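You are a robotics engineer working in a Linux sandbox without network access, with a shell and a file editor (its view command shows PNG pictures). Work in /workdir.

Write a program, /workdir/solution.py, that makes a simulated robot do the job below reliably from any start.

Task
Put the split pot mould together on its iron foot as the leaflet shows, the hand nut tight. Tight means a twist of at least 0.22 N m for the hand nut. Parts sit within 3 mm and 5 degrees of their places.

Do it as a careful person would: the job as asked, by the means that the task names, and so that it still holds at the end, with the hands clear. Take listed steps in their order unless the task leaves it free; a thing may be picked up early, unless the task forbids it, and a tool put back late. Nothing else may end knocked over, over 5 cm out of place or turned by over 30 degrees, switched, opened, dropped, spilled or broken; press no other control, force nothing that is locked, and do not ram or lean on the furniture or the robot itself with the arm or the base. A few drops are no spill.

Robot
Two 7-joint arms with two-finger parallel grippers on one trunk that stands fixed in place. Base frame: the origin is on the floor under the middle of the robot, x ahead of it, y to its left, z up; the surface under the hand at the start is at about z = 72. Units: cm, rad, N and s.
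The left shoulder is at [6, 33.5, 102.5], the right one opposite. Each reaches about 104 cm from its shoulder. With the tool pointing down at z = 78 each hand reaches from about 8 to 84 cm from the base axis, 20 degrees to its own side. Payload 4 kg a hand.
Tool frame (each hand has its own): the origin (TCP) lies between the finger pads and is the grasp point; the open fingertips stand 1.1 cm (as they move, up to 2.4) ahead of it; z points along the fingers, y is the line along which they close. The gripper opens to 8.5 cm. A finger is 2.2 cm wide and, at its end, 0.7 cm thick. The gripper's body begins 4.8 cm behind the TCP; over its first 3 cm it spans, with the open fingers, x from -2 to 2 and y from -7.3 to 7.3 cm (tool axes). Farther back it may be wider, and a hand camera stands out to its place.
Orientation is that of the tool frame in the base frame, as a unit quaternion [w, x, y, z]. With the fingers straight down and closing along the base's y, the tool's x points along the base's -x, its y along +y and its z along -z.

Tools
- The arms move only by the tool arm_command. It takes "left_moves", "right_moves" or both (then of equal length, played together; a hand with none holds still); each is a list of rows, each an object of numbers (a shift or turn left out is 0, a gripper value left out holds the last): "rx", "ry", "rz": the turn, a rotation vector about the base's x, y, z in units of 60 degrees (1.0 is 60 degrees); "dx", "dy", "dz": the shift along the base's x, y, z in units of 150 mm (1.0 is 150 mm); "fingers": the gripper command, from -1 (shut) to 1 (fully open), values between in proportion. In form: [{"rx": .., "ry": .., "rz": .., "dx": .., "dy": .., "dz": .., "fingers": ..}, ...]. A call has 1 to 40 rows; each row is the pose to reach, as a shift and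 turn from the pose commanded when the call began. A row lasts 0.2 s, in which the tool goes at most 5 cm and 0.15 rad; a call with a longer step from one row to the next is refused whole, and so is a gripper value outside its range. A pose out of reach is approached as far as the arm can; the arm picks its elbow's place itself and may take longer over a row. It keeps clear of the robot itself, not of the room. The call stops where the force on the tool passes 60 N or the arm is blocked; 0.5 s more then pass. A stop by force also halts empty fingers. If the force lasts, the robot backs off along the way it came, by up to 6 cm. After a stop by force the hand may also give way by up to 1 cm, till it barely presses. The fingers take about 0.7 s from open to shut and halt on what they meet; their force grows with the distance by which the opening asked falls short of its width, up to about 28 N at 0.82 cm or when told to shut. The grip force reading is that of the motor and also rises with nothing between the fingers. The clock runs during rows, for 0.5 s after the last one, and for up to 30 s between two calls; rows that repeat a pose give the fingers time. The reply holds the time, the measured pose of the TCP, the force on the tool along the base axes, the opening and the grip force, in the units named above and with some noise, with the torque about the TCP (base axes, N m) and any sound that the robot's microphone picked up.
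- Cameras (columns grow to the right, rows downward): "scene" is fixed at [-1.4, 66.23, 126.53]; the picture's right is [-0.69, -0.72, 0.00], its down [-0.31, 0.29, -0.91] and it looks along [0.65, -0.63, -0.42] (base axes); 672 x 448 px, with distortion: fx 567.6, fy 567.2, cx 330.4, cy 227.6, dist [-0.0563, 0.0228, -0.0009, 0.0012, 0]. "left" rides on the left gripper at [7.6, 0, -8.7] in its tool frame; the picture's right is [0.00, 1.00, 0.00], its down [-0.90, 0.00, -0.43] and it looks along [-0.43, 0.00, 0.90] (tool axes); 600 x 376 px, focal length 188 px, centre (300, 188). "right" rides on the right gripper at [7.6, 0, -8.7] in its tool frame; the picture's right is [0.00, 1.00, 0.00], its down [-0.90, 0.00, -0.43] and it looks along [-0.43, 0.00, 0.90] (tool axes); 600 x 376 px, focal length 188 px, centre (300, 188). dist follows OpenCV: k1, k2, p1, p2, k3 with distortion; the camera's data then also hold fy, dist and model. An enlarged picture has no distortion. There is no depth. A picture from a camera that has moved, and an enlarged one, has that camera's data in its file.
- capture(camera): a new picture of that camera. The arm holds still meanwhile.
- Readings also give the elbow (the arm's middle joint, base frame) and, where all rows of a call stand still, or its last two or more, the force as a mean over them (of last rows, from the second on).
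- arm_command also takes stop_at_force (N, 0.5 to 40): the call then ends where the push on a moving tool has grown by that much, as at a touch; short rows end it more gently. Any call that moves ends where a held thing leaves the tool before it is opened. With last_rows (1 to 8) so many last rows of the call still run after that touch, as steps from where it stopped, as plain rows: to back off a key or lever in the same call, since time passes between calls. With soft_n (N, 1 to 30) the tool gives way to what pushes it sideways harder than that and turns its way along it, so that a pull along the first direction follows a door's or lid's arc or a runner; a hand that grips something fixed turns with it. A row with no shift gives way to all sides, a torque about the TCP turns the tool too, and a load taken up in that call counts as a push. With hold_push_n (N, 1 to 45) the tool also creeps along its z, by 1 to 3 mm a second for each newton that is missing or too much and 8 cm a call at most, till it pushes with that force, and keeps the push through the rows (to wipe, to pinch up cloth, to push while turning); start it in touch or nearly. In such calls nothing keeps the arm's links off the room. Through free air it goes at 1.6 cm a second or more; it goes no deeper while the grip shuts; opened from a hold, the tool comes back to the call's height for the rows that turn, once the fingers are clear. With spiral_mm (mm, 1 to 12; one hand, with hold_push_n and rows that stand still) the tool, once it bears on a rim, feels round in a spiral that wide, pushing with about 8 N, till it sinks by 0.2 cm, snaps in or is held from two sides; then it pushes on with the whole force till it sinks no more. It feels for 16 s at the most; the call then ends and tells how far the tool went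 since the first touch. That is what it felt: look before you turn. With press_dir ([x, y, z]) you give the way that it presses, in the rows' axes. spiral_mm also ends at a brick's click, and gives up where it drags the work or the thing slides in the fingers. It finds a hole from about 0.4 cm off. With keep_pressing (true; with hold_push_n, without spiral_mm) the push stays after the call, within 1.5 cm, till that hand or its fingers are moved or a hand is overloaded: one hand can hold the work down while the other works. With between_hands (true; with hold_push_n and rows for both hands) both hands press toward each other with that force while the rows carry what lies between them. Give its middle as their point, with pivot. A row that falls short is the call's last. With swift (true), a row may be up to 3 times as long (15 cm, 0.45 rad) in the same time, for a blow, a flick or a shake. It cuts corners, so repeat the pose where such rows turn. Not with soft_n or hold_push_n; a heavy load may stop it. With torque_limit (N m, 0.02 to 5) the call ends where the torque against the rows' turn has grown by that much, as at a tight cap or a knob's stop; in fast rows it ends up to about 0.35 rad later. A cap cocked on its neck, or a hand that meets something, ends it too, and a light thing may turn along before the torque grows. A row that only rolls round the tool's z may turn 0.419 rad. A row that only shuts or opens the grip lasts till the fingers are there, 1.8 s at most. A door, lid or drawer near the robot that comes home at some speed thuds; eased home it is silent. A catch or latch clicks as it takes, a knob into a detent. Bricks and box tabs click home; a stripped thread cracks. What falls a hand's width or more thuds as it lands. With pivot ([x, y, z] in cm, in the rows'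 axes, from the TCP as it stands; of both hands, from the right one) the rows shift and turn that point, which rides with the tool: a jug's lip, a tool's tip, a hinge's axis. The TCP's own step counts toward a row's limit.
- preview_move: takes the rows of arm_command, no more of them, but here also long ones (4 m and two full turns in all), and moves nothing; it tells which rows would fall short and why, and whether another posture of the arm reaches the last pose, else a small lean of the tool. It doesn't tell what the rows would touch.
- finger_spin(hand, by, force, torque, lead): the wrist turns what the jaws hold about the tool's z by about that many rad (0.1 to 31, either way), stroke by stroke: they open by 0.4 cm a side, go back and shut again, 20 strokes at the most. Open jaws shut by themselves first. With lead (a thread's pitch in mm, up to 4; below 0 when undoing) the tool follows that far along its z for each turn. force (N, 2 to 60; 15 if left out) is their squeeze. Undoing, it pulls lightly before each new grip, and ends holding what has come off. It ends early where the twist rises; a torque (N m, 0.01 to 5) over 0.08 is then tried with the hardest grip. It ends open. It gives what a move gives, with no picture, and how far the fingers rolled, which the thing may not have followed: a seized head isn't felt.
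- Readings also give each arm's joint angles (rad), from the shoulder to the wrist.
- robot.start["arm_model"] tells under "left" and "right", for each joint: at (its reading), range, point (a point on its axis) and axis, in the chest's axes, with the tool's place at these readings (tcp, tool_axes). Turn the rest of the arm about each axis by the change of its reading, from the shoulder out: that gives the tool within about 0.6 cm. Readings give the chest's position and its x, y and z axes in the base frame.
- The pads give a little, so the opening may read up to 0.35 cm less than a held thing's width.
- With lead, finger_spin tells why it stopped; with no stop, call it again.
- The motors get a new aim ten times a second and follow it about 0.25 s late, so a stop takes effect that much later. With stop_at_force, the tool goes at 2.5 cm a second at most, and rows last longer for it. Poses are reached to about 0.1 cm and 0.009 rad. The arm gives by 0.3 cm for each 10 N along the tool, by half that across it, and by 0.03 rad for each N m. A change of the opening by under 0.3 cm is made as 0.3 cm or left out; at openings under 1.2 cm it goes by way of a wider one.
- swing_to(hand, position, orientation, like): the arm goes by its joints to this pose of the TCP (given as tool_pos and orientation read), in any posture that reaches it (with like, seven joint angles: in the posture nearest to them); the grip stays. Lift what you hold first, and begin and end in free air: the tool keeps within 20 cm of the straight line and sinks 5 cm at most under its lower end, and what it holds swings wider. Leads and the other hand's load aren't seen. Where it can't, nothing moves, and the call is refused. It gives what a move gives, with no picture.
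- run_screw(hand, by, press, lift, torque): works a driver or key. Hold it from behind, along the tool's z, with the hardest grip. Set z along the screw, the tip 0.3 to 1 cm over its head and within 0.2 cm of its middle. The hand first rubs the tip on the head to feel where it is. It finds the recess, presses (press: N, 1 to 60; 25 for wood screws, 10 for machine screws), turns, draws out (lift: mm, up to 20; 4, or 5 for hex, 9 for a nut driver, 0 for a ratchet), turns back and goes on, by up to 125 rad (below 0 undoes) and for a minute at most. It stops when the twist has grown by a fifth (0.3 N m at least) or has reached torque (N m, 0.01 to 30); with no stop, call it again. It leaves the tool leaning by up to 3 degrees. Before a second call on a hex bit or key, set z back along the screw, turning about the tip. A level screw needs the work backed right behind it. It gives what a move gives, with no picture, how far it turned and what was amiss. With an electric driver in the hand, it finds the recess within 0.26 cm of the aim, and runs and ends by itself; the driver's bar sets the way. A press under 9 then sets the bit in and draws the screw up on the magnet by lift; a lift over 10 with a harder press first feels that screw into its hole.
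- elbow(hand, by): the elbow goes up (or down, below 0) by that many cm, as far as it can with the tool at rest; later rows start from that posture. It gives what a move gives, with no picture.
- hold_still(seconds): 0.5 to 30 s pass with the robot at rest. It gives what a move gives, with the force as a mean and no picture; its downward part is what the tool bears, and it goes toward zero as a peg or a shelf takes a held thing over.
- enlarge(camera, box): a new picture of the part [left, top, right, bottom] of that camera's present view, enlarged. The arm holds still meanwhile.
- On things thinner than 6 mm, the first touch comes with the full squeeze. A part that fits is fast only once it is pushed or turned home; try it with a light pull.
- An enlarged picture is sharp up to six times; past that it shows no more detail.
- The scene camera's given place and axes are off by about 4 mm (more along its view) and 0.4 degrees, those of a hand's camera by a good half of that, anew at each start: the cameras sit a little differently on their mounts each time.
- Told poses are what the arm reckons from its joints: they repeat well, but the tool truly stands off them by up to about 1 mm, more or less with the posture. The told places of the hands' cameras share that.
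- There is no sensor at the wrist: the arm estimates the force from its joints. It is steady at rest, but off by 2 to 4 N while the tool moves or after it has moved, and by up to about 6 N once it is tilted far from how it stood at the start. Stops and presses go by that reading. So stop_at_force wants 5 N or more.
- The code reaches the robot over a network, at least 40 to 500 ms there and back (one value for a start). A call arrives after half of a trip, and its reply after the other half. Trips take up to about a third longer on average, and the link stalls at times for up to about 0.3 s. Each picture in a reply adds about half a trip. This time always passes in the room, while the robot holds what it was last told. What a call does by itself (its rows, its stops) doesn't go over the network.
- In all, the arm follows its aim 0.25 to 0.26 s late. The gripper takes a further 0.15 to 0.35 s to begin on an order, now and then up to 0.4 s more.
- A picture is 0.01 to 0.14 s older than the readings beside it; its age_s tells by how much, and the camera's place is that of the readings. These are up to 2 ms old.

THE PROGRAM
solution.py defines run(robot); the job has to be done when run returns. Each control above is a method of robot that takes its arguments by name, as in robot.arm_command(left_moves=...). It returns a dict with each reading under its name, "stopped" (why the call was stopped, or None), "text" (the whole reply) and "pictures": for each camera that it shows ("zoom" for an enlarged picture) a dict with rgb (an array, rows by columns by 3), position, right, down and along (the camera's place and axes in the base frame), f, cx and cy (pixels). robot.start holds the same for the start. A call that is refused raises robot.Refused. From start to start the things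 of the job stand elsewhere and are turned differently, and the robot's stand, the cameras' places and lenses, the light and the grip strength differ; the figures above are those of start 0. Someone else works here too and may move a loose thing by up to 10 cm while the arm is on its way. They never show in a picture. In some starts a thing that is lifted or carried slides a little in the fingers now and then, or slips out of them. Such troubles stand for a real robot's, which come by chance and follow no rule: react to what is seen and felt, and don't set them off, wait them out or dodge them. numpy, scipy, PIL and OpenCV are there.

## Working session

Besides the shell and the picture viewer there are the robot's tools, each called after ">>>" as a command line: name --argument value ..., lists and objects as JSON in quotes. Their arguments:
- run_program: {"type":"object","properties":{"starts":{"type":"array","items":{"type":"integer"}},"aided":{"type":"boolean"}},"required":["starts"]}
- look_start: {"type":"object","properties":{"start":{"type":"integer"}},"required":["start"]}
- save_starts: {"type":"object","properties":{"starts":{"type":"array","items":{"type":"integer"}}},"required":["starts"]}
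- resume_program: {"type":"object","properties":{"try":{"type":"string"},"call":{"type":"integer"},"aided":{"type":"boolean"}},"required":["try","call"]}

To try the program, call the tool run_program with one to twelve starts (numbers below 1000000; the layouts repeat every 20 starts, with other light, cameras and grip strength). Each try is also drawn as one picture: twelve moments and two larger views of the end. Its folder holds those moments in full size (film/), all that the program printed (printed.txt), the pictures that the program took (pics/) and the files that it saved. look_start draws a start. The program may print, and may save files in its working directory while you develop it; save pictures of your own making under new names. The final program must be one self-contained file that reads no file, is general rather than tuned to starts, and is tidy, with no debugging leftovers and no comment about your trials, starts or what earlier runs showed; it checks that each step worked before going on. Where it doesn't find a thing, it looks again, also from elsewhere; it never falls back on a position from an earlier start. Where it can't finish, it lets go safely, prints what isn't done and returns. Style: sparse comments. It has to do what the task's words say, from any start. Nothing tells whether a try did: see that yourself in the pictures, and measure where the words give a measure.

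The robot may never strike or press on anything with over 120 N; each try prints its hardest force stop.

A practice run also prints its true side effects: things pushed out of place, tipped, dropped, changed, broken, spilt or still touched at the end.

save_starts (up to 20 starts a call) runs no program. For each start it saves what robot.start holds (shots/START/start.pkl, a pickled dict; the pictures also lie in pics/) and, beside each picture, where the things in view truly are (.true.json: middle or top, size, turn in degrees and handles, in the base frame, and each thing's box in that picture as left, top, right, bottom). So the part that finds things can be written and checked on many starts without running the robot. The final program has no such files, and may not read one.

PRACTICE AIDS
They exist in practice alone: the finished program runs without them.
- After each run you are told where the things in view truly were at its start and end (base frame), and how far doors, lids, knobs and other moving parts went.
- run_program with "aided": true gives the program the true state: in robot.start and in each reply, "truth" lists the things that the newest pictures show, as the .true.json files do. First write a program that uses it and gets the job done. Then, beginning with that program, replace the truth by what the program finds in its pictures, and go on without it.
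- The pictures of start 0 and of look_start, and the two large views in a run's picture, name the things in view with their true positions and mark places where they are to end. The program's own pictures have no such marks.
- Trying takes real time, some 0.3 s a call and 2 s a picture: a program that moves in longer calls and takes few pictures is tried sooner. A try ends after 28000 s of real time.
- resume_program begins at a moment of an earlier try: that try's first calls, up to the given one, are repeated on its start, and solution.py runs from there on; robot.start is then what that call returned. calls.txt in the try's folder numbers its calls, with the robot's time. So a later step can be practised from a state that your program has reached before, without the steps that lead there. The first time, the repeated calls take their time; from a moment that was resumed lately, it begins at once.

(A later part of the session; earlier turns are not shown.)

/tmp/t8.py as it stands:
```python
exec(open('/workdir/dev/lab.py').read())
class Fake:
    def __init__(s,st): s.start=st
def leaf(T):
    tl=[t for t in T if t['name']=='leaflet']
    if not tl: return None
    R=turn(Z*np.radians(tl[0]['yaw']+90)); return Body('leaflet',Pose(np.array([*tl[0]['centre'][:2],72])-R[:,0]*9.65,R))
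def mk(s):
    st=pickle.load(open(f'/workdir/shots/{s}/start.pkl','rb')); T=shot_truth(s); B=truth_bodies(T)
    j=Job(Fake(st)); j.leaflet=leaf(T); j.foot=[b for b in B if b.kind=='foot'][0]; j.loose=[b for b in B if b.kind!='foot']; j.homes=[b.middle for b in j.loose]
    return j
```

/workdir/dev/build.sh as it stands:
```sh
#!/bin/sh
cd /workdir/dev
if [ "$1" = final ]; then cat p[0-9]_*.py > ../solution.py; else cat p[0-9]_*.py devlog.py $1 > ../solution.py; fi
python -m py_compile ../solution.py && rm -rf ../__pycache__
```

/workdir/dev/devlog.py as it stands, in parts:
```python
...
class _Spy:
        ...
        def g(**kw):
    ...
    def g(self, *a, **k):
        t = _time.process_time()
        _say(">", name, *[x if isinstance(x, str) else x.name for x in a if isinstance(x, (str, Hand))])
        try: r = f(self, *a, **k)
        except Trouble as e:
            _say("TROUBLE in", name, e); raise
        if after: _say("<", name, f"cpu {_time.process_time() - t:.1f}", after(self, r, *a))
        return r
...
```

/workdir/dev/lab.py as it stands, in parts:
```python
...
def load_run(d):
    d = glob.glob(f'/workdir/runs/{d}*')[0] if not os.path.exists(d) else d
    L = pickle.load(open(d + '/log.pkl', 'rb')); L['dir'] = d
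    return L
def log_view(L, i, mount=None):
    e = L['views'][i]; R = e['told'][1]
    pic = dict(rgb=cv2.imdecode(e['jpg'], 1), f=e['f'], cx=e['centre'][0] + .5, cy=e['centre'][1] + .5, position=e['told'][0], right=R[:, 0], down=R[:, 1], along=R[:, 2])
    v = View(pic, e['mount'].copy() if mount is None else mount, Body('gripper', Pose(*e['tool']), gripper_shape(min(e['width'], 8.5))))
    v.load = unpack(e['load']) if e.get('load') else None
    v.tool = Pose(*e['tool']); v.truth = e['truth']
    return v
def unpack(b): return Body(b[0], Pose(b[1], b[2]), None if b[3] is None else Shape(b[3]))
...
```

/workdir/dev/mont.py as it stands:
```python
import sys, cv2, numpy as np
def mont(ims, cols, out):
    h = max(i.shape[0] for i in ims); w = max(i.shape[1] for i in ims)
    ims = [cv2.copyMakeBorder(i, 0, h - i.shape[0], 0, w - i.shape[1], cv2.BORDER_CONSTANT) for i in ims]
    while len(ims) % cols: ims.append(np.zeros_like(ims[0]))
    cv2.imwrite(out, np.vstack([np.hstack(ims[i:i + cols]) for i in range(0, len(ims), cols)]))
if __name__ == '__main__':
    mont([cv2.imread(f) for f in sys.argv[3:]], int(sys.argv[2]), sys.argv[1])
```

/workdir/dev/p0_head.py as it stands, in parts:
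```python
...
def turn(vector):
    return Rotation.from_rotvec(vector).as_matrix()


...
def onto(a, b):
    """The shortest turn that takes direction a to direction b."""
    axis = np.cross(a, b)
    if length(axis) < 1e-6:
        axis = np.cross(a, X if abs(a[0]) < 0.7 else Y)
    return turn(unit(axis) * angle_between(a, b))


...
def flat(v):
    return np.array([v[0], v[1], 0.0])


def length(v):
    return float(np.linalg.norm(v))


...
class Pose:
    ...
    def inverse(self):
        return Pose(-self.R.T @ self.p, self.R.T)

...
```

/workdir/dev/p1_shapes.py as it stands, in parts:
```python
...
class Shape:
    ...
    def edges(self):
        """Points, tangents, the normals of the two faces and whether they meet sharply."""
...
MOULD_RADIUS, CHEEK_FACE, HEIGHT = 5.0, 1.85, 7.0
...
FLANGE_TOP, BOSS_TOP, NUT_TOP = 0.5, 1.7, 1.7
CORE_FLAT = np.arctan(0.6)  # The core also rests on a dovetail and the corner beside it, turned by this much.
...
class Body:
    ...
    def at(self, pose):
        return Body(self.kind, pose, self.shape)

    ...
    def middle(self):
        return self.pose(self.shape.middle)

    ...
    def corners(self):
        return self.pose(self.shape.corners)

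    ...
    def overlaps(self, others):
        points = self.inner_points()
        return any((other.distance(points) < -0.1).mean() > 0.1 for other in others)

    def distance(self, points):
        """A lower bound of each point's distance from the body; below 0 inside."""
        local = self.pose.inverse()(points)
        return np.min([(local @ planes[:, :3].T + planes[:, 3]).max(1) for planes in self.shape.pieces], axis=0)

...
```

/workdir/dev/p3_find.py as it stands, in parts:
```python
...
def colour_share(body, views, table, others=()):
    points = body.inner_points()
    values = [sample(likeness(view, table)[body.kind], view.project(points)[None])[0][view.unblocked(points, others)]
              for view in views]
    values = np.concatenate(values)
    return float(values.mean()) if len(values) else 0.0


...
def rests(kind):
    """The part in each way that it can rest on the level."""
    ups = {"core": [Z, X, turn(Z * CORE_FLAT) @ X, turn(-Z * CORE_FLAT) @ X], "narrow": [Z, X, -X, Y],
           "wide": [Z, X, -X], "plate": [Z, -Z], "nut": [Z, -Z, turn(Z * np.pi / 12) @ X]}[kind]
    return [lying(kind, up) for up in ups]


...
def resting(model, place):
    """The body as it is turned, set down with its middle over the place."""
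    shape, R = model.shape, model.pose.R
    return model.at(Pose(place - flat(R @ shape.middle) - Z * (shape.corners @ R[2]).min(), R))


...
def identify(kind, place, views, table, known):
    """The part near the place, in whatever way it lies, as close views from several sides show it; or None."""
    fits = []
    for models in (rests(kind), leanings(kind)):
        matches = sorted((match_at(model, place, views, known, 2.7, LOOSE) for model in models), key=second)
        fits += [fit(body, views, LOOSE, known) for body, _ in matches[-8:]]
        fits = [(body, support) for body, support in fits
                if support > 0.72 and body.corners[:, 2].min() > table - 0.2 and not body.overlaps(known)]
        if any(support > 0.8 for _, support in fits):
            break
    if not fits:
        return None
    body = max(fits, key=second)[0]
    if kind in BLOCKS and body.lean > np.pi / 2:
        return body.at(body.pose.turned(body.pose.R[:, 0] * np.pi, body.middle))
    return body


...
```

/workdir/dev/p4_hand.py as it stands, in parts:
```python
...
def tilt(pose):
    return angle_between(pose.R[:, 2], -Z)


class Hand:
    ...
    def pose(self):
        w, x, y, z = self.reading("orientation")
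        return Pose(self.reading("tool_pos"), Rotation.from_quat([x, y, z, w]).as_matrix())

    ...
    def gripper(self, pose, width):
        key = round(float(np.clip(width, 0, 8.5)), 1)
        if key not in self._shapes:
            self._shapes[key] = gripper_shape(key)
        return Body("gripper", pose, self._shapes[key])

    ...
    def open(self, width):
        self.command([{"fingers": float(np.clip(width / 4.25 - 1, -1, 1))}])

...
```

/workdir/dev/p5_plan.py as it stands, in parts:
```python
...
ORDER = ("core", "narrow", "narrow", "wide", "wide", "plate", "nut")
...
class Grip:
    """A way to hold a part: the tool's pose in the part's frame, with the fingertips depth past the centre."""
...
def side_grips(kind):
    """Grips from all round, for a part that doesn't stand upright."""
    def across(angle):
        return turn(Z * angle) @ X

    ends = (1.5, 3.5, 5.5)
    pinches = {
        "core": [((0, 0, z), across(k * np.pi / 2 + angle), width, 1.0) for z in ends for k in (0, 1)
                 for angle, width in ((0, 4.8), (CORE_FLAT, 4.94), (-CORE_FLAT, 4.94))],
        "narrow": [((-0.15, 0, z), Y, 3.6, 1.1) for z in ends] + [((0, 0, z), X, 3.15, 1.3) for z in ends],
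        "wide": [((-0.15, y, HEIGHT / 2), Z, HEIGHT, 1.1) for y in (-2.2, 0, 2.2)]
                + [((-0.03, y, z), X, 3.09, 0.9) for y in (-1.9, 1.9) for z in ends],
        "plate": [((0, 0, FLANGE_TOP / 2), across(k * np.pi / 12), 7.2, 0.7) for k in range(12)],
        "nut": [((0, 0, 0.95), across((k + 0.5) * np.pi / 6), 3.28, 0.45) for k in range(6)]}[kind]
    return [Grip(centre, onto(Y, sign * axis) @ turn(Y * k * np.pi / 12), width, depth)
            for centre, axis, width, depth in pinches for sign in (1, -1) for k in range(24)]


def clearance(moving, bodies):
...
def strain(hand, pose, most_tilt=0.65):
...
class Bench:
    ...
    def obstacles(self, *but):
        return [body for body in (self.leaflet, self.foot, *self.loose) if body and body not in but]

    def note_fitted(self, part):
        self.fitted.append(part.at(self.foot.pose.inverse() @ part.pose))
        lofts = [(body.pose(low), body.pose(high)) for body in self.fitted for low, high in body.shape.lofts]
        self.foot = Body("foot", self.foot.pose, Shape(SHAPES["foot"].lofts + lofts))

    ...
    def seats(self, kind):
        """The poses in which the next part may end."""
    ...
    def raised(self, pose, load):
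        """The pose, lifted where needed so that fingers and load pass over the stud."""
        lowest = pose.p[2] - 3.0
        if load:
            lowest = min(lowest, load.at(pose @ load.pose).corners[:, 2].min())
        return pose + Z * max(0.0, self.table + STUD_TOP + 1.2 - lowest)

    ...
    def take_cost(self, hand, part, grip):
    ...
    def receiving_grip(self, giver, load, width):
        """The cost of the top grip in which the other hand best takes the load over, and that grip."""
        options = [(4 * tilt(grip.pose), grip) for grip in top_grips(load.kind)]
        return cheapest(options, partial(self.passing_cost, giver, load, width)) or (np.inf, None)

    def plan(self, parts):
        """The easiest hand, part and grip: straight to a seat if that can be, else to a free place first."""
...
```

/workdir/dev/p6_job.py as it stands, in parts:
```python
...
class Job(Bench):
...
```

View /tmp/m.png

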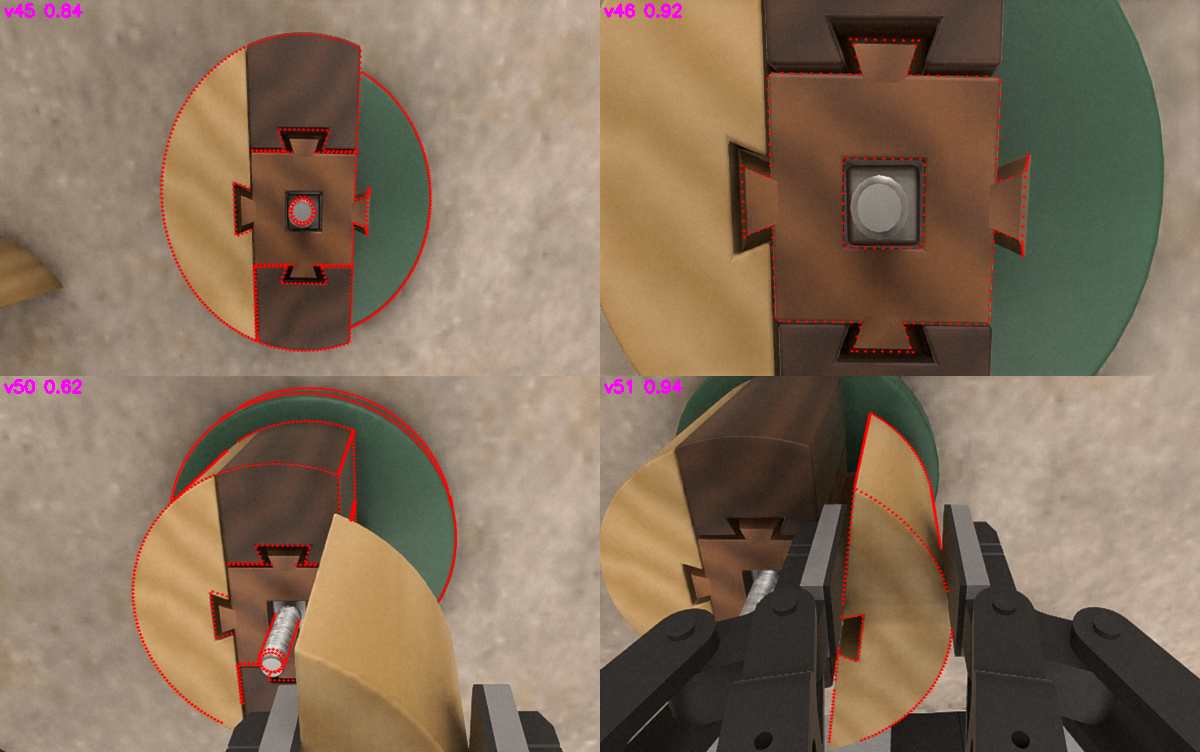

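```bash
cd /workdir/runs; for r in 019* 02*; do [ -f $r/dev.txt ] && awk -v r=$r '/> inspect/{best=0} /fit\/identify/{for(i=1;i<=NF;i++) if($i=="support") s=$(i+1); if(s>best) best=s} /< inspect/{k=$8; res=($NF=="None")?"None":"ok"; printf "%s:%s:%.2f\n", k, res, best}' $r/dev.txt; done | sort | awk -F: '{a[$1":"$2]=a[$1":"$2]" "$3} END{for(k in a) print k, a[k]}'
for w in measure/pick measure/sight check_load confirm check_mould; do for k in foot core narrow wide plate nut; do echo -n "$w $k: "; cat 02[1-3]*/dev.txt | grep "fit/$w" | grep "\] $k " | sed 's/.*support \([0-9.]*\).*/\1/' | sort -n | awk '{v[NR]=$1} END{if(NR) {for(i=1;i<=9&&i<=NR;i++) printf "%s ", v[i]; print "... med", v[int(NR/2)+1], "n", NR} else print ""}'; done; done | grep med
```

```text
narrow:ok  0.79 0.87 0.87 0.92 0.93
core:ok  0.87
wide:ok  0.97 0.98 0.99
core:None  0.39 0.41 0.41 0.41 0.42 0.42 0.43 0.43 0.43 0.43 0.64 0.64 0.64 0.65 0.65 0.65 0.65 0.65 0.65 0.66 0.66 0.66 0.66 0.66 0.66 0.66 0.66 0.66 0.66 0.67 0.67 0.68
plate:ok  0.88 0.89 0.95 0.96 0.96 0.96 0.97
nut:ok  0.80 0.80 0.80 0.81 0.83 0.83 0.85 0.85 0.88 0.91 0.92 0.92 0.94 0.95 0.96 0.97
plate:None  0.11 0.12 0.12 0.14 0.19 0.19 0.20 0.21 0.21 0.22 0.24 0.25 0.25 0.25 0.25 0.26 0.27 0.27
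measure/pick core: 0.91 0.92 0.92 0.92 0.92 0.93 0.93 0.93 0.93 ... med 0.94 n 35
measure/pick narrow: 0.94 0.94 0.96 0.96 0.96 0.96 0.96 0.96 0.97 ... med 0.97 n 72
measure/pick wide: 0.95 0.96 0.96 0.96 0.96 0.96 0.96 0.96 0.96 ... med 0.97 n 71
measure/pick plate: 0.83 0.83 0.84 0.85 0.85 0.85 0.85 0.86 0.86 ... med 0.88 n 33
measure/pick nut: 0.76 0.81 0.87 0.90 0.90 0.91 0.92 0.92 0.92 ... med 0.93 n 46
measure/sight foot: 0.67 0.68 0.68 0.71 0.72 0.73 0.73 0.73 0.75 ... med 0.90 n 240
measure/sight core: 0.81 0.81 0.81 0.81 0.81 0.81 0.81 0.82 0.82 ... med 0.87 n 169
measure/sight plate: 0.84 0.85 0.85 0.86 0.86 0.86 0.86 0.86 0.86 ... med 0.87 n 36
check_load core: 0.87 0.87 0.89 0.89 0.90 0.90 0.90 0.91 0.91 ... med 0.93 n 66
check_load narrow: 0.82 0.83 0.86 0.86 0.86 0.87 0.87 0.88 0.88 ... med 0.96 n 132
check_load wide: 0.60 0.78 0.82 0.87 0.87 0.87 0.87 0.87 0.88 ... med 0.95 n 143
check_load plate: 0.88 0.89 0.89 0.89 0.89 0.90 0.90 0.90 0.91 ... med 0.93 n 62
check_load nut: 0.81 0.81 0.81 0.83 0.83 0.83 0.83 0.84 0.84 ... med 0.90 n 80
confirm core: 0.91 0.91 0.91 0.91 0.91 0.91 0.92 0.92 0.92 ... med 0.93 n 31
confirm narrow: 0.91 0.93 0.93 0.93 0.94 0.94 0.94 0.94 0.94 ... med 0.95 n 62
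confirm wide: 0.87 0.88 0.90 0.91 0.91 0.91 0.92 0.93 0.94 ... med 0.96 n 62
confirm plate: 0.83 0.83 0.84 0.84 0.84 0.84 0.85 0.85 0.85 ... med 0.87 n 31
confirm nut: 0.81 0.88 0.89 0.90 0.90 0.90 0.90 0.90 0.90 ... med 0.94 n 31
check_mould foot: 0.07 0.10 0.55 0.57 0.59 0.59 0.59 0.59 0.60 ... med 0.89 n 220
```

```bash
cat > /tmp/t16.py <<'E'
exec(open('/workdir/dev/lab.py').read())
rows={}
for d in sorted(glob.glob('/workdir/runs/019_*')+glob.glob('/workdir/runs/02*')):
    if 'fit/identify' not in open(d+'/dev.txt').read(): continue
    L=load_run(d); groups={}
    for f in L['fits']:
        if f['who'] in('identify','<listcomp>') and len(f['views'])==4: groups.setdefault(tuple(f['views']),[]).append(f)
    for n,(vs,fs) in enumerate(groups.items()):
        if n>5: break
        views=[log_view(L,i) for i in vs]; fs.sort(key=lambda f:-f['support']); f=fs[0]
        b=unpack(f['body']); others=[unpack(o) for o in f['others']]
        rival=[g['support'] for g in fs if length(unpack(g['body']).middle-b.middle)>0.5 or abs(abs(unpack(g['body']).pose.R[2,2])-abs(b.pose.R[2,2]))>0.2]
        rows.setdefault(b.kind,[]).append(f"{f['support']:.2f}/c{colour_share(b,views,72,others):.2f}/r{rival[0] if rival else 0:.2f}")
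for k,v in rows.items(): print(k,*sorted(v))
E
python /tmp/t16.py
```

```text
plate 0.11/c0.13/r0.11 0.12/c0.21/r0.12 0.25/c0.83/r0.24 0.25/c0.95/r0.19 0.27/c0.95/r0.19 0.88/c0.98/r0.85 0.89/c0.98/r0.67 0.95/c0.94/r0.71 0.96/c0.94/r0.72 0.96/c0.96/r0.72 0.96/c0.97/r0.93 0.97/c0.98/r0.94
nut 0.80/c0.92/r0.55 0.80/c0.94/r0.71 0.80/c0.95/r0.34 0.81/c0.92/r0.41 0.83/c0.81/r0.28 0.83/c0.87/r0.56 0.85/c0.87/r0.58 0.85/c0.94/r0.48 0.88/c0.87/r0.29 0.91/c0.83/r0.59 0.92/c0.85/r0.33 0.92/c0.88/r0.61 0.94/c0.84/r0.45 0.95/c0.82/r0.47 0.96/c0.93/r0.35 0.97/c0.84/r0.48
wide 0.97/c0.88/r0.34 0.98/c0.92/r0.51 0.99/c0.93/r0.48
core 0.43/c0.13/r0.40 0.65/c0.07/r0.64 0.66/c0.08/r0.65 0.66/c0.08/r0.65 0.66/c0.09/r0.64 0.66/c0.11/r0.65 0.87/c0.89/r0.28
narrow 0.79/c0.89/r0.62 0.87/c0.88/r0.75 0.87/c0.90/r0.63 0.92/c0.87/r0.50 0.93/c0.83/r0.54
```

```bash
cd /workdir/dev; python - <<'E'
s=open('p3_find.py').read()
s=s.replace('''        fits = [(body, support) for body, support in fits
                if support > 0.72 and body.corners[:, 2].min() > table - 0.2 and not body.overlaps(known)]
''','''        fits = [(body, support) for body, support in fits if support + 0.12 * colour_share(body, views, table, known) > 0.73
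                and body.corners[:, 2].min() > table - 0.2 and not body.overlaps(known)]
''')
open('p3_find.py','w').write(s)
E
cat > /tmp/t17.py <<'E'
exec(open('/tmp/t8.py').read())
import sys
rng=np.random.default_rng(int(sys.argv[1])); tot={}; fails=[]
for s in range(int(sys.argv[1]),20,2):
    j=mk(s)
    for h in j.hands: h.calibrated=True
    for n,kind in enumerate(ORDER):
        p0=[p for p in j.loose if p.kind==kind][0]
        lift=flat(p0.middle); lift[0]=max(lift[0],np.min(j.homes,axis=0)[0]+14)
        for rep in range(3):
            ms=rests(kind); m=ms[rng.integers(len(ms))]
            for _ in range(100):
                t=rng.uniform(0,1)*(rep==2)
                p=resting(m.at(Pose(R=turn(Z*rng.uniform(0,6.28))@m.pose.R)),lift+t*flat(j.foot.pose.p-lift)+Z*72+flat(rng.normal(0,4,3)))
                if min(min(o.distance(p.pose(p.shape.edges()[0])).min(),p.distance(o.pose(o.shape.edges()[0])).min()) for o in j.obstacles(p0))>0.0: break
            j.loose[j.loose.index(p0)]=p
            tot.setdefault(kind,[0,0])[0]+=1
            try: j.plan([p])
            except Trouble:
                tot[kind][1]+=1
                gaps=sorted((round(clearance(p,[o]),1),o.kind) for o in j.obstacles(p))
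                print(s,n,kind,m.pose.R[2].round(1),p.middle.round(),gaps[:2],flush=True)
                fails.append((s,n,p.kind,p.pose.p,p.pose.R))
            j.loose[j.loose.index(p)]=p0
        j.loose.remove(p0); j.note_fitted(Body(kind,j.seats(kind)[0]))
print(tot); pickle.dump(fails,open(f'/tmp/fails{sys.argv[1]}.pkl','wb'))
E
cd /tmp; (OMP_NUM_THREADS=1 timeout 560 python t17.py 0 > o0.txt 2>&1 &  OMP_NUM_THREADS=1 timeout 560 python t17.py 1 > o1.txt 2>&1; wait); cat o0.txt o1.txt
```

```text
2 1 narrow [1. 0. 0.] [ 53. -13.  74.] [(np.float64(0.3), 'narrow'), (10.0, 'foot')]
2 2 narrow [1. 0. 0.] [51. -4. 74.] [(np.float64(0.0), 'foot'), (np.float64(4.2), 'leaflet')]
2 3 wide [1. 0. 0.] [47. 17. 74.] [(np.float64(0.6), 'plate'), (np.float64(0.8), 'wide')]
10 6 nut [ 0.  0. -1.] [77. 38. 73.] [(10.0, 'foot')]
14 1 narrow [1. 0. 0.] [73. -5. 74.] [(10.0, 'foot'), (10.0, 'narrow')]
14 1 narrow [1. 0. 0.] [75. -9. 74.] [(10.0, 'foot'), (10.0, 'narrow')]
16 1 narrow [1. 0. 0.] [62.  4. 74.] [(np.float64(3.0), 'narrow'), (np.float64(3.4), 'wide')]
{'core': [30, 0], 'narrow': [60, 5], 'wide': [60, 1], 'plate': [30, 0], 'nut': [30, 1]}
1 3 wide [1. 0. 0.] [63. -4. 74.] [(np.float64(0.8), 'leaflet'), (10.0, 'foot')]
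5 6 nut [1.  0.3 0. ] [41. 12. 74.] [(np.float64(0.8), 'foot'), (10.0, 'leaflet')]
9 1 narrow [-1.  0.  0.] [ 49. -25.  74.] [(np.float64(0.8), 'narrow'), (np.float64(3.7), 'foot')]
11 6 nut [1.  0.3 0. ] [ 63. -15.  74.] [(np.float64(0.4), 'foot'), (10.0, 'leaflet')]
13 3 wide [1. 0. 0.] [53. 14. 74.] [(np.float64(0.9), 'nut'), (np.float64(1.1), 'wide')]
17 0 core [1. 0. 0.] [ 44. -14.  74.] [(np.float64(0.8), 'narrow'), (np.float64(2.3), 'narrow')]
19 0 core [ 0.9 -0.5 -0. ] [56. 12. 74.] [(np.float64(0.3), 'wide'), (10.0, 'foot')]
{'core': [30, 2], 'narrow': [60, 1], 'wide': [60, 2], 'plate': [30, 0], 'nut': [30, 2]}
```

```bash
cd /workdir/dev; python - <<'E'
s=open('p5_plan.py').read()
a=s.index('    ends = (1.5, 3.5, 5.5)'); b=s.index('    return [Grip(centre, onto(Y, sign')
s=s[:a]+'''    ends, lengthwise = (1.5, 3.5, 5.5), [((0, 0, HEIGHT / 2), Z, HEIGHT, 1.0)]
    pinches = {
        "core": [((0, 0, z), across(k * np.pi / 2 + angle), width, 1.0) for z in ends for k in (0, 1)
                 for angle, width in ((0, 4.8), (CORE_FLAT, 4.94), (-CORE_FLAT, 4.94))] + lengthwise,
        "narrow": [((-0.15, 0, z), Y, 3.6, 1.1) for z in ends] + [((0, 0, z), X, 3.15, 1.3) for z in ends] + lengthwise,
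        "wide": [((-0.15, y, HEIGHT / 2), Z, HEIGHT, 1.1) for y in (-2.2, 0, 2.2)]
                + [((-0.03, y, z), X, 3.09, 0.9) for y in (-1.9, 1.9) for z in ends],
        "plate": [((0, 0, FLANGE_TOP / 2), across(k * np.pi / 12), 7.2, 0.7) for k in range(12)],
        "nut": [((0, 0, 0.95), across((k + 0.5) * np.pi / 6), 3.28, 0.45) for k in range(6)]
               + [((0, 0, NUT_TOP / 2), Z, NUT_TOP, 0.8)]}[kind]
'''+s[b:]
open('p5_plan.py','w').write(s)
E
cat > /tmp/t18.py <<'E'
exec(open('/tmp/t8.py').read())
F=pickle.load(open('/tmp/fails0.pkl','rb'))+pickle.load(open('/tmp/fails1.pkl','rb'))
for s,n,kind,pp,R in F:
    j=mk(s)
    for h in j.hands: h.calibrated=True
    for k in ORDER[:n+1]:
        j.loose.remove([p for p in j.loose if p.kind==k][0])
        if len(j.fitted)<n: j.note_fitted(Body(k,j.seats(k)[0]))
    p=Body(kind,Pose(pp,R)); j.loose.append(p)
    try:
        h,_,g=j.plan([p]); txt=f"ok {h.name} w{g.width} tilt {tilt(p.pose@g.pose):.2f} cost {j.take_cost(h,p,g):.1f} pass {j.receiving_grip(h,p.at(g.pose.inverse()),g.width)[0]:.1f}"
    except Trouble:
        why={}
        for h in j.hands:
            for g in side_grips(kind):
                t=p.pose@g.pose
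                if tilt(t)>0.65: continue
                r='strain' if np.isinf(strain(h,t)) else 'table' if h.gripper(t,g.width).corners[:,2].min()<72.12 else 'self' if clearance(h.gripper(t,g.width+.6),[p])<.1 else 'raised' if np.isinf(strain(h,j.raised(t,p.at(g.pose.inverse())))) else 'crowd'
                why[r]=why.get(r,0)+1
        txt=f"NONE {why}"
    print(s,n,kind,R[2].round(1),p.middle.round(),txt,flush=True)
E
python /tmp/t18.py
```

```text
2 1 narrow [1. 0. 0.] [ 53. -13.  74.] ok right w7.0 tilt 0.26 cost 1.5 pass 1.6
2 2 narrow [1. 0. 0.] [51. -4. 74.] ok left w7.0 tilt 0.00 cost 2.5 pass 0.3
2 3 wide [1. 0. 0.] [47. 17. 74.] NONE {'table': 38, 'strain': 13, 'crowd': 9}
10 6 nut [ 0.  0. -1.] [77. 38. 73.] NONE {'raised': 11, 'strain': 86, 'table': 23}
14 1 narrow [1. 0. 0.] [73. -5. 74.] ok right w7.0 tilt 0.26 cost 1.6 pass 3.4
14 1 narrow [1. 0. 0.] [75. -9. 74.] ok right w7.0 tilt 0.26 cost 1.5 pass 1.6
16 1 narrow [1. 0. 0.] [62.  4. 74.] ok left w7.0 tilt 0.00 cost 0.6 pass 0.3
1 3 wide [1. 0. 0.] [63. -4. 74.] NONE {'strain': 12, 'crowd': 12, 'table': 36}
5 6 nut [1.  0.3 0. ] [41. 12. 74.] ok left w1.7 tilt 0.00 cost 3.2 pass 0.4
9 1 narrow [-1.  0.  0.] [ 49. -25.  74.] ok right w7.0 tilt 0.00 cost 2.0 pass 0.7
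11 6 nut [1.  0.3 0. ] [ 63. -15.  74.] ok right w1.7 tilt 0.00 cost 1.2 pass 4.3
13 3 wide [1. 0. 0.] [53. 14. 74.] NONE {'table': 38, 'strain': 13, 'crowd': 9}
17 0 core [1. 0. 0.] [ 44. -14.  74.] ok right w7.0 tilt 0.00 cost 0.7 pass 0.6
19 0 core [ 0.9 -0.5 -0. ] [56. 12. 74.] ok left w7.0 tilt 0.28 cost 1.7 pass 1.0
```

```bash
cd /workdir/dev; sed -e 's/^_SEED, _KINDS, _SPLIT = .*/_SEED, _KINDS, _SPLIT = 3, ("core", "narrow", "nut"), 0/' sab.py > sab2.py; cat >> sab2.py <<'E'
_side0, _plan1 = side_grips, Job.plan
def _plan(self, parts):
    global side_grips
    side_grips = lambda kind: [g for g in _side0(kind) if g.width in (HEIGHT, NUT_TOP)]
    try: return _plan1(self, parts)
    except Trouble:
        side_grips = _side0
        return _plan1(self, parts)
    finally: side_grips = _side0
Job.plan = _plan
E
./build.sh sab2.py
```

```text
(no output)
```

>>> run_program --starts '[0,4,9,6]'

```text
start 0: the program ran to its end; ended at 1445 s after 502 calls; force stops 0; side effects: none; picture: runs/024_start0/film.png
truly, at the start (base frame, cm): iron mould foot middle [45.7, 2.6, 77.8], turned 6.0 degrees; dovetailed core middle [59.7, -8.6, 75.5], turned -58.0 degrees; wide mould cheek middle [67.4, -3.5, 75.5], turned -5.0 degrees; wide mould cheek middle [58.6, 4.4, 75.5], turned 174.0 degrees; narrow mould cheek middle [66.5, 6.9, 75.5], turned -104.0 degrees; narrow mould cheek middle [52.6, -20.2, 75.5], turned -167.0 degrees; clamp plate middle [62.4, 16.2, 72.8], turned -11.0 degrees; hand nut middle [47.6, 23.3, 72.8], turned 43.0 degrees; trigger of the sprayer middle [71.2, -40.1, 89.1], turned to -0.0 degrees (shut 0.0, open 20.0); spray head of the water sprayer middle [70.8, -42.3, 83.1], turned -100.0 degrees; blank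 plywood tag middle [53.0, 34.0, 72.1], turned -90.0 degrees
truly, at the end (base frame, cm): iron mould foot middle [45.7, 2.6, 77.8], turned 6.0 degrees; dovetailed core middle [45.7, 2.6, 77.1], turned 5.0 degrees; wide mould cheek middle [45.4, 6.1, 77.1], turned 94.0 degrees; wide mould cheek middle [46.0, -0.8, 77.1], turned -85.0 degrees; narrow mould cheek middle [49.2, 2.9, 77.1], turned 5.0 degrees; narrow mould cheek middle [42.3, 2.3, 77.1], turned -174.0 degrees; clamp plate middle [45.8, 2.6, 81.4], turned -42.0 degrees; hand nut middle [45.7, 2.6, 83.1], turned -29.0 degrees; spray head of the water sprayer middle [70.8, -42.3, 83.1], turned -100.0 degrees; rubber stamp middle [49.0, 49.0, 75.9], turned 90.0 degrees; trigger of the sprayer middle [71.2, -40.1, 89.1], turned to -0.0 degrees (shut 0.0, open 20.0); blank plywood tag middle [53.0, 34.0, 72.1], turned -90.0 degrees; ink pad middle [53.0, 62.0, 72.8], turned -90.0 degrees; water sprayer middle [70.5, -44.0, 79.8], turned -100.0 degrees
truly, parts that move: trigger of the sprayer turns from 0 (shut) to 20 (open) degrees: -0 at the start, -0 to -0 on the way, -0 at the end
The mould is together and the hand nut is tight.

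start 4: the program ran to its end; ended at 1098 s after 418 calls; force stops 0; side effects: none; picture: runs/024_start4/film.png
truly, at the start (base frame, cm): iron mould foot middle [45.5, -2.5, 77.8], turned -12.0 degrees; dovetailed core middle [32.4, -6.7, 75.5], turned 30.0 degrees; wide mould cheek middle [49.0, 15.8, 75.5], turned 112.0 degrees; wide mould cheek middle [35.4, 36.4, 75.5], turned -42.0 degrees; narrow mould cheek middle [33.5, -15.1, 75.5], turned 8.0 degrees; narrow mould cheek middle [34.0, 1.0, 75.5], turned -33.0 degrees; clamp plate middle [35.2, 14.6, 72.8], turned 106.0 degrees; hand nut middle [58.6, 26.4, 72.8], turned -72.0 degrees; trigger of the sprayer middle [61.2, -35.1, 89.1], turned to -0.0 degrees (shut 0.0, open 20.0); spray head of the water sprayer middle [60.8, -37.3, 83.1], turned -100.0 degrees; water sprayer middle [60.5, -39.0, 79.8], turned -100.0 degrees; small bristle brush middle [62.0, -25.0, 73.7], turned 105.0 degrees; blank plywood tag middle [43.0, 39.0, 72.1], turned -90.0 degrees; leaflet middle [75.3, 21.0, 85.3], turned -89.0 degrees
truly, at the end (base frame, cm): iron mould foot middle [45.5, -2.5, 77.8], turned -13.0 degrees; dovetailed core middle [45.5, -2.5, 77.1], turned -102.0 degrees; wide mould cheek middle [46.3, 0.8, 77.1], turned 78.0 degrees; wide mould cheek middle [44.9, -5.9, 77.1], turned -101.0 degrees; narrow mould cheek middle [42.2, -1.8, 77.1], turned 169.0 degrees; narrow mould cheek middle [48.9, -3.2, 77.1], turned -11.0 degrees; clamp plate middle [45.5, -2.5, 81.4], turned 104.0 degrees; hand nut middle [45.5, -2.5, 83.1], turned -120.0 degrees; spray head of the water sprayer middle [60.8, -37.3, 83.1], turned -100.0 degrees; trigger of the sprayer middle [61.2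, -35.1, 89.1], turned to -0.0 degrees (shut 0.0, open 20.0); rubber stamp middle [39.0, 54.0, 75.9], turned 90.0 degrees; water sprayer middle [60.5, -39.0, 79.8], turned -100.0 degrees; blank plywood tag middle [43.0, 39.0, 72.1], turned -90.0 degrees; ink pad middle [42.9, 67.0, 72.8], turned -90.0 degrees; small bristle brush middle [62.0, -25.0, 73.7], turned 105.0 degrees
truly, parts that move: trigger of the sprayer turns from 0 (shut) to 20 (open) degrees: -0 at the start, -0 to -0 on the way, -0 at the end
The mould is together and the hand nut is tight.

start 9: the program ran to its end; ended at 1116 s after 395 calls; force stops 0; side effects: none; picture: runs/024_start9/film.png
truly, at the start (base frame, cm): iron mould foot middle [49.3, -11.8, 77.8], turned -142.0 degrees; dovetailed core middle [35.6, -6.8, 75.5], turned 9.0 degrees; wide mould cheek middle [48.2, 6.7, 75.5], turned -103.0 degrees; wide mould cheek middle [54.2, 17.6, 75.5], turned 148.0 degrees; narrow mould cheek middle [37.6, -28.5, 75.5], turned 177.0 degrees; narrow mould cheek middle [44.5, -26.5, 75.5], turned -46.0 degrees; clamp plate middle [36.1, 3.9, 72.8], turned -100.0 degrees; hand nut middle [34.2, 17.8, 72.8], turned -161.0 degrees; trigger of the sprayer middle [61.2, -50.1, 89.1], turned to -0.0 degrees (shut 0.0, open 20.0); spray head of the water sprayer middle [60.8, -52.3, 83.1], turned -100.0 degrees; small bristle brush middle [62.0, -40.0, 73.7], turned 105.0 degrees; water sprayer middle [60.5, -54.0, 79.8], turned -100.0 degrees; blank plywood tag middle [43.0, 24.0, 72.1], turned -90.0 degrees; sanding block middle [67.0, -24.0, 73.5], turned 80.0 degrees; leaflet middle [74.3, 6.2, 85.3], turned -94.0 degrees
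truly, at the end (base frame, cm): iron mould foot middle [49.3, -11.8, 77.8], turned -142.0 degrees; dovetailed core middle [49.3, -11.8, 77.1], turned -52.0 degrees; wide mould cheek middle [46.6, -13.9, 77.1], turned -141.0 degrees; wide mould cheek middle [52.0, -9.7, 77.1], turned 39.0 degrees; narrow mould cheek middle [47.2, -9.1, 77.1], turned 129.0 degrees; narrow mould cheek middle [51.4, -14.4, 77.1], turned -51.0 degrees; clamp plate middle [49.3, -11.8, 81.4], turned -117.0 degrees; hand nut middle [49.3, -11.8, 83.1], turned 37.0 degrees; spray head of the water sprayer middle [60.8, -52.3, 83.1], turned -100.0 degrees; trigger of the sprayer middle [61.2, -50.1, 89.1], turned to -0.0 degrees (shut 0.0, open 20.0); rubber stamp middle [39.0, 39.0, 75.9], turned 90.0 degrees; water sprayer middle [60.5, -54.0, 79.8], turned -100.0 degrees; ink pad middle [43.0, 52.0, 72.8], turned -90.0 degrees; small bristle brush middle [62.0, -40.0, 73.7], turned 105.0 degrees; blank plywood tag middle [43.0, 24.0, 72.1], turned -90.0 degrees; kitchen scale tare button middle [36.4, 74.5, 73.9], slid to -0.0 (shut 0.0, open 0.2)
truly, parts that move: trigger of the sprayer turns from 0 (shut) to 20 (open) degrees: -0 at the start, -0 to -0 on the way, -0 at the end; kitchen scale tare button slides from 0 (shut) to 2 (open) mm: -0 at the start, -0 to -0 on the way, -0 at the end
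The mould is together and the hand nut is tight.

start 6: the program ran to its end; ended at 1219 s after 475 calls; force stops 0; side effects: none; picture: runs/024_start6/film.png
truly, at the start (base frame, cm): iron mould foot middle [62.6, 6.0, 77.8], turned -136.0 degrees; dovetailed core middle [57.9, -16.5, 75.5], turned 80.0 degrees; wide mould cheek middle [65.8, 19.0, 75.5], turned -86.0 degrees; wide mould cheek middle [67.6, 38.6, 75.5], turned -56.0 degrees; narrow mould cheek middle [49.1, -6.9, 75.5], turned 83.0 degrees; narrow mould cheek middle [70.7, -12.4, 75.5], turned -64.0 degrees; clamp plate middle [49.5, 19.9, 72.8], turned 0.0 degrees; hand nut middle [60.4, 29.8, 72.8], turned 74.0 degrees; blank plywood tag middle [58.0, 39.0, 72.1], turned -90.0 degrees; trigger of the sprayer middle [76.2, -35.1, 89.1], turned to -0.0 degrees (shut 0.0, open 20.0); rubber stamp middle [54.0, 54.0, 75.9], turned 90.0 degrees
truly, at the end (base frame, cm): iron mould foot middle [62.6, 6.0, 77.8], turned -137.0 degrees; dovetailed core middle [62.6, 6.0, 77.1], turned -136.0 degrees; wide mould cheek middle [60.2, 8.6, 77.1], turned 134.0 degrees; wide mould cheek middle [65.1, 3.5, 77.1], turned -45.0 degrees; narrow mould cheek middle [65.1, 8.4, 77.1], turned 45.0 degrees; narrow mould cheek middle [60.2, 3.6, 77.1], turned -135.0 degrees; clamp plate middle [62.6, 6.0, 81.4], turned -1.0 degrees; hand nut middle [62.6, 6.0, 83.1], turned 34.0 degrees; rubber stamp middle [54.0, 54.0, 75.9], turned 90.0 degrees; spray head of the water sprayer middle [75.8, -37.3, 83.1], turned -100.0 degrees; blank plywood tag middle [58.0, 39.0, 72.1], turned -90.0 degrees; trigger of the sprayer middle [76.2, -35.1, 89.1], turned to -0.0 degrees (shut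 0.0, open 20.0); ink pad middle [57.9, 67.0, 72.8], turned -90.0 degrees; water sprayer middle [75.5, -39.0, 79.8], turned -100.0 degrees
truly, parts that move: trigger of the sprayer turns from 0 (shut) to 20 (open) degrees: -0 at the start, -0 to -0 on the way, -0 at the end
The mould is together and the hand nut is tight.
```

```bash
cd /workdir/runs; for r in 024_*; do echo "== $r"; grep "TROUBLE in add\|TROUBLE in survey\|< inspect\|heard\|REFUSED\|> pass_over\|spiral_mm\|Traceback\|< plan.*top False" $r/dev.txt | sed 's/< inspect cpu \([0-9.]*\) suspect.*->/inspect \1/; s/< plan cpu [0-9.]* //; s/\] yaw.*top False/]/; s/ z \[[^]]*\]//; s/wind.*//' | cut -c1-125; done
```

```text
== 024_start0
[32 79s] TROUBLE in add the fingers didn't close on the core
[50 134s] inspect 3.9 core [ 53.82 -10.04  72.02] yaw 19.1 lean 0.3 up [ 0. -0.  1.]
[64 164s]    cmd1 r  [ 61.61 -16.14  87.81] F [ 1.3 -1.4 -0.5] M [ 0.16  0.11 -0.25] w 8.52 j7 -0.037  heard=thud
[65 166s] TROUBLE in add dropped on purpose
[83 221s] inspect 3.6 core [ 50.49 -11.78  74.45] yaw 61.6 lean 89.6 up [0.86 0.5  0.01]
[92 256s] inspect 3.0 narrow [ 49.1  -26.16  73.54] yaw 27.8 lean 89.4 up [-1.   -0.01  0.01]
[92 256s] left core [ 50.49 -11.78  74.45] centre [0.  0.  3.5] y [0. 0. 1.] tilt 0.26 
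[106 292s] left core [ 50.49 -11.78  74.49] centre [0.  0.  3.5] y [0. 0. 1.] tilt 0.26 
[116 313s] > pass_over left
[173 444s] TROUBLE in add dropped on purpose
[191 500s] inspect 30.5 narrow [61.87  3.03 73.05] yaw 172.6 lean 43.4 up [ 0.69 -0.    0.73]
[200 554s] inspect 2.5 wide [67.84 -3.37 72.04] yaw -18.6 lean 0.3 up [-0.  0.  1.]
[200 554s] right narrow [ 49.1  -26.16  73.58] centre [0.  0.  3.5] y [ 0.  0. -1.] tilt 0.02 
[210 574s] > pass_over right
[249 659s] left narrow [61.87  3.03 73.05] centre [-0.15  0.    3.5 ] y [0. 1. 0.] tilt 0.03 
[259 677s] > pass_over left
[259 677s] TROUBLE in add the other hand can't take the narrow cheek over
[282 748s] inspect 3.1 narrow [56.65 16.65 73.66] yaw 3.7 lean 89.9 up [1. 0. 0.]
[282 748s] left narrow [56.65 16.65 73.66] centre [0.  0.  3.5] y [0. 0. 1.] tilt 0.00 
[292 770s] > pass_over left
[407 1019s] > pass_over left
[426 1072s] TROUBLE in add dropped on purpose
[444 1116s] inspect 1.2 nut [59.41 -8.28 73.61] yaw 44.7 lean 89.6 up [0.96 0.28 0.01]
[444 1116s] left nut [59.41 -8.28 73.61] centre [0.   0.   0.85] y [0. 0. 1.] tilt 0.02 
[456 1143s] > pass_over left
== 024_start4
[37 78s]    cmd1 r  [36.41 -7.65 87.81] F [-1.1  0.6 -0.2] M [-0.14  0.19  0.1 ] w 8.51 j7 0.171  heard=thud
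[38 81s] TROUBLE in add dropped on purpose
[56 134s] inspect 3.9 core [ 45.92 -13.34  74.56] yaw -132.2 lean 89.6 up [0.85 0.53 0.01]
[56 134s] right core [ 45.92 -13.34  74.56] centre [0.  0.  3.5] y [ 0.  0. -1.] tilt 0.30 
[69 167s] right core [ 45.92 -13.34  74.52] centre [0.  0.  3.5] y [ 0.  0. -1.] tilt 0.30 
[80 191s] > pass_over right
[135 308s] TROUBLE in add dropped on purpose
[153 358s] inspect 3.0 narrow [ 43.97 -20.62  73.57] yaw -47.9 lean 89.6 up [-1.   -0.03  0.01]
[174 402s] right narrow [ 43.97 -20.62  73.57] centre [0.  0.  3.5] y [ 0.  0. -1.] tilt 0.03 
[183 423s] TROUBLE in add the fingers didn't close on the narrow cheek
[202 472s] inspect 2.7 narrow [ 51.01 -26.93  73.6 ] yaw -120.3 lean 90.0 up [-1.    0.05  0.  ]
[202 472s] right narrow [ 51.01 -26.93  73.6 ] centre [0.  0.  3.5] y [ 0.  0. -1.] tilt 0.05 
[212 492s] > pass_over right
[324 690s] > pass_over left
[343 741s] TROUBLE in add dropped on purpose
[361 781s] inspect 6.7 nut [ 33.88 -14.28  73.61] yaw 37.8 lean 89.7 up [1.   0.01 0.  ]
[361 781s] left nut [ 33.88 -14.28  73.61] centre [0.   0.   0.85] y [0. 0. 1.] tilt 0.26 
[372 812s] > pass_over left
== 024_start6
[37 75s]    cmd1 r  [ 61.24 -17.34  87.9 ] F [-1.   1.   0.2] M [ 0.1  -0.26  0.08] w 8.53 j7 -0.476  heard=thud
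[38 77s] TROUBLE in add dropped on purpose
[56 128s] inspect 3.6 core [ 74.66 -15.97  74.34] yaw 14.9 lean 89.7 up [ 1. -0.  0.]
[56 128s] right core [ 74.66 -15.97  74.34] centre [0.  0.  3.5] y [ 0.  0. -1.] tilt 0.00 
[70 162s] right core [ 74.66 -15.97  74.41] centre [0.  0.  3.5] y [ 0.  0. -1.] tilt 0.00 
[80 185s] TROUBLE in add the core slipped out of the fingers
[98 231s] inspect 3.8 core [ 75.17 -15.96  72.02] yaw 14.8 lean 0.0 up [-0.  0.  1.]
[98 231s] right core [ 75.17 -15.96  72.02] centre [0.  0.  5.5] y [-0.51 -0.86  0.  ] tilt 0.26 
[108 252s] > pass_over right
[108 252s] TROUBLE in add the other hand can't take the core over
[159 356s] TROUBLE in add dropped on purpose
[176 400s] inspect 2.9 narrow [76.41 -7.6  73.54] yaw -13.9 lean 89.6 up [1.   0.   0.01]
[196 439s] right narrow [76.41 -7.6  73.54] centre [0.  0.  3.5] y [ 0.  0. -1.] tilt 0.26 
[206 455s] > pass_over right
[322 677s] > pass_over left
[343 730s] TROUBLE in add dropped on purpose
[361 770s] inspect 1.3 nut [ 69.72 -11.81  73.55] yaw 41.9 lean 90.1 up [ 0.97  0.24 -0.  ]
[361 770s] right nut [ 69.72 -11.81  73.55] centre [0.   0.   0.85] y [ 0.  0. -1.] tilt 0.55 
[371 786s] > pass_over right
[386 828s]    cmd23 l  [63.62 20.5  90.02] F [-2.7  0.1  0.6] M [ 0.05 -0.23  0.22] w 0.0 j7 0.653 STOP stopped in row 19 (le
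[386 828s] TROUBLE in add the hand nut slipped out of the fingers
[404 869s] inspect 1.2 nut [61.16 19.6  73.7 ] yaw -157.2 lean 179.7 up [-0. -0. -1.]
[404 869s] left nut [61.16 19.6  73.7 ] centre [0.   0.   0.95] y [ 0.97 -0.26  0.  ] tilt 0.01 
[414 888s] > pass_over left
[429 930s]    cmd25 r  [ 58.54 -19.15  92.49] F [-0.3 -0.1  0.4] M [ 0.01 -0.19  0.1 ] w 0.0 j7 0.058 STOP stopped in row 13 
[429 930s] TROUBLE in add the hand nut slipped out of the fingers
[447 969s] inspect 1.2 nut [ 56.11 -17.11  72.02] yaw 25.5 lean 1.2 up [-0.01 -0.02  1.  ]
== 024_start9
[33 78s] TROUBLE in add the fingers didn't close on the core
[51 131s] inspect 3.9 core [ 35.38 -14.23  72.03] yaw 15.2 lean 0.3 up [-0.01  0.    1.  ]
[65 163s]    cmd1 r  [41.78 -1.82 87.77] F [1.8 1.6 1.3] M [-0.41  0.37  0.11] w 8.52 j7 1.293  heard=thud
[66 166s] TROUBLE in add dropped on purpose
[84 222s] inspect 3.5 core [45.03  1.07 74.46] yaw 27.5 lean 90.0 up [1. 0. 0.]
[84 222s] left core [45.03  1.07 74.46] centre [0.  0.  3.5] y [0. 0. 1.] tilt 0.00 
[97 257s] left core [45.03  1.07 74.46] centre [0.  0.  3.5] y [0. 0. 1.] tilt 0.00 
[107 275s] > pass_over left
[160 390s] TROUBLE in add dropped on purpose
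[182 465s] inspect 2.6 narrow [ 38.21 -27.7   72.02] yaw 154.9 lean 0.2 up [0. 0. 1.]
[297 683s] > pass_over left
[317 736s] TROUBLE in add dropped on purpose
[336 782s] inspect 6.9 nut [ 44.63 -25.96  73.59] yaw 4.6 lean 89.8 up [0.98 0.21 0.  ]
[336 782s] right nut [ 44.63 -25.96  73.59] centre [0.   0.   0.85] y [0. 0. 1.] tilt 0.05 
[347 806s] > pass_over right
[384 895s]    cmd2 l {'spiral_mm': 4, 'hold_push_n': 10, 'press_dir': [0, 0, -1]} [ 49.35 -11.67  85.59] F [-0.7 -1.1  1.2] M
```

```bash
cd /workdir/runs; grep -B16 "TROUBLE in add the hand nut slipped" 024_start6/dev.txt | grep -v "TEXT\|> check\|TROUBLE in\|fit/" | sed 's/F \[[^]]*\] M \[[^]]*\]//' | cut -c1-160; echo; grep -B16 "^\[267 562s\] TROUBLE in add" 023_start130/dev.txt | grep -v "TEXT\|> check\|TROUBLE in\|fit/" | sed 's/F \[[^]]*\] M \[[^]]*\]//' | cut -c1-160
```

```text
[376 806s] < check_load cpu 0.1 load [0.096, 0.84, 1.596] axis [0.004, -1.0, -0.003] x [-0.752, -0.001, -0.66]
[376 806s] > grasp left
[377 807s]    cmd1 l  [60.01  8.39 99.34]  w 4.64 j7 -1.398 
[378 809s]    cmd4 l  [60.54  2.23 94.28]  w 4.64 j7 -1.395 
[379 810s]    cmd6 l {'stop_at_force': 8} [60.56  0.77 92.81]  w 4.64 j7 -1.391 
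[380 812s]    cmd1 l  [60.57  0.77 92.8 ]  w 3.35 j7 -1.391 
[381 813s]    cmd1 r  [60.48 -1.69 92.65]  w 2.45 j7 0.099 
[382 816s]    cmd13 r  [ 60.46 -24.01  94.63]  w 2.48 j7 0.182 
[383 820s]    cmd16 r  [ 44.05 -46.01 105.85]  w 2.48 j7 1.95 
[384 823s]    cmd13 l  [59.97 23.98 94.27]  w 3.35 j7 -1.302 
[385 823s] < check_load cpu 0.1 load [0.067, 0.004, 2.608] axis [0.005, -0.012, -1.0] x [-0.777, -0.63, 0.004]
[385 823s] > set_down left
[386 828s]    cmd23 l  [63.62 20.5  90.02]  w 0.0 j7 0.653 STOP stopped in row 19 (left hand): the held thing left the tool; the commanded pose is now the measu
--
[419 905s] < check_load cpu 0.1 load [-0.064, -0.012, 0.874] axis [-0.001, 0.005, 1.0] x [-0.249, 0.969, -0.006]
[419 905s] > grasp right
[420 906s]    cmd1 r  [ 60.04 -11.87  99.91]  w 4.68 j7 1.332 
[421 908s]    cmd4 r  [60.04 -4.01 99.91]  w 4.68 j7 1.358 
[422 910s]    cmd6 r {'stop_at_force': 8} [60.03 -1.82 99.9 ]  w 4.68 j7 1.37 
[423 911s]    cmd1 r  [60.03 -1.83 99.91]  w 3.28 j7 1.37 
[424 912s]    cmd1 l  [60.05  1.74 99.91]  w 4.07 j7 -0.159 
[425 918s]    cmd23 l  [ 60.06  24.04 101.93]  w 4.07 j7 -0.126 
[426 922s]    cmd17 l  [ 44.02  45.97 105.99]  w 4.07 j7 1.73 
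[427 927s]    cmd24 r  [ 60.02 -24.   101.93]  w 3.28 j7 1.449 
[428 927s] < check_load cpu 0.1 load [-0.006, -0.005, 2.563] axis [-0.004, -0.004, -1.0] x [0.965, -0.261, -0.003]
[428 927s] > set_down right
[429 930s]    cmd25 r  [ 58.54 -19.15  92.49]  w 0.0 j7 0.058 STOP stopped in row 13 (right hand): the held thing left the tool; the commanded pose is now the m

[257 537s] < check_load cpu 0.1 load [0.227, 0.026, 0.875] axis [-0.22, -0.005, 0.975] x [-0.753, 0.636, -0.167]
[257 537s] > grasp right
[258 538s]    cmd1 r  [ 59.75 -11.82 101.24]  w 4.51 j7 0.935 
[259 540s]    cmd4 r  [ 59.93  -3.95 100.3 ]  w 4.51 j7 1.066 
[260 541s]    cmd6 r {'stop_at_force': 8} [ 59.94  -1.76 100.05]  w 4.51 j7 1.077 
[261 543s]    cmd1 r  [ 59.97  -1.78 100.02]  w 3.39 j7 1.077 
[262 544s]    cmd1 l  [ 59.89   1.74 100.07]  w 4.19 j7 -0.517 
[263 550s]    cmd23 l  [ 59.91  24.02 102.13]  w 4.19 j7 -0.442 
[264 554s]    cmd22 l  [ 43.98  46.   105.86]  w 4.19 j7 2.131 
[265 560s]    cmd23 r  [ 60.   -23.99 102.14]  w 3.39 j7 0.991 
[266 560s] < check_load cpu 0.1 load [-0.188, 0.01, 2.477] axis [-0.006, 0.001, -1.0] x [0.704, -0.71, -0.005]
[266 560s] > set_down right
[267 562s]    cmd24 r  [ 55.52 -14.11  95.59]  w 0.0 j7 -0.044 STOP stopped in row 9 (right hand): the held thing left the tool; the commanded pose is now the m
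```

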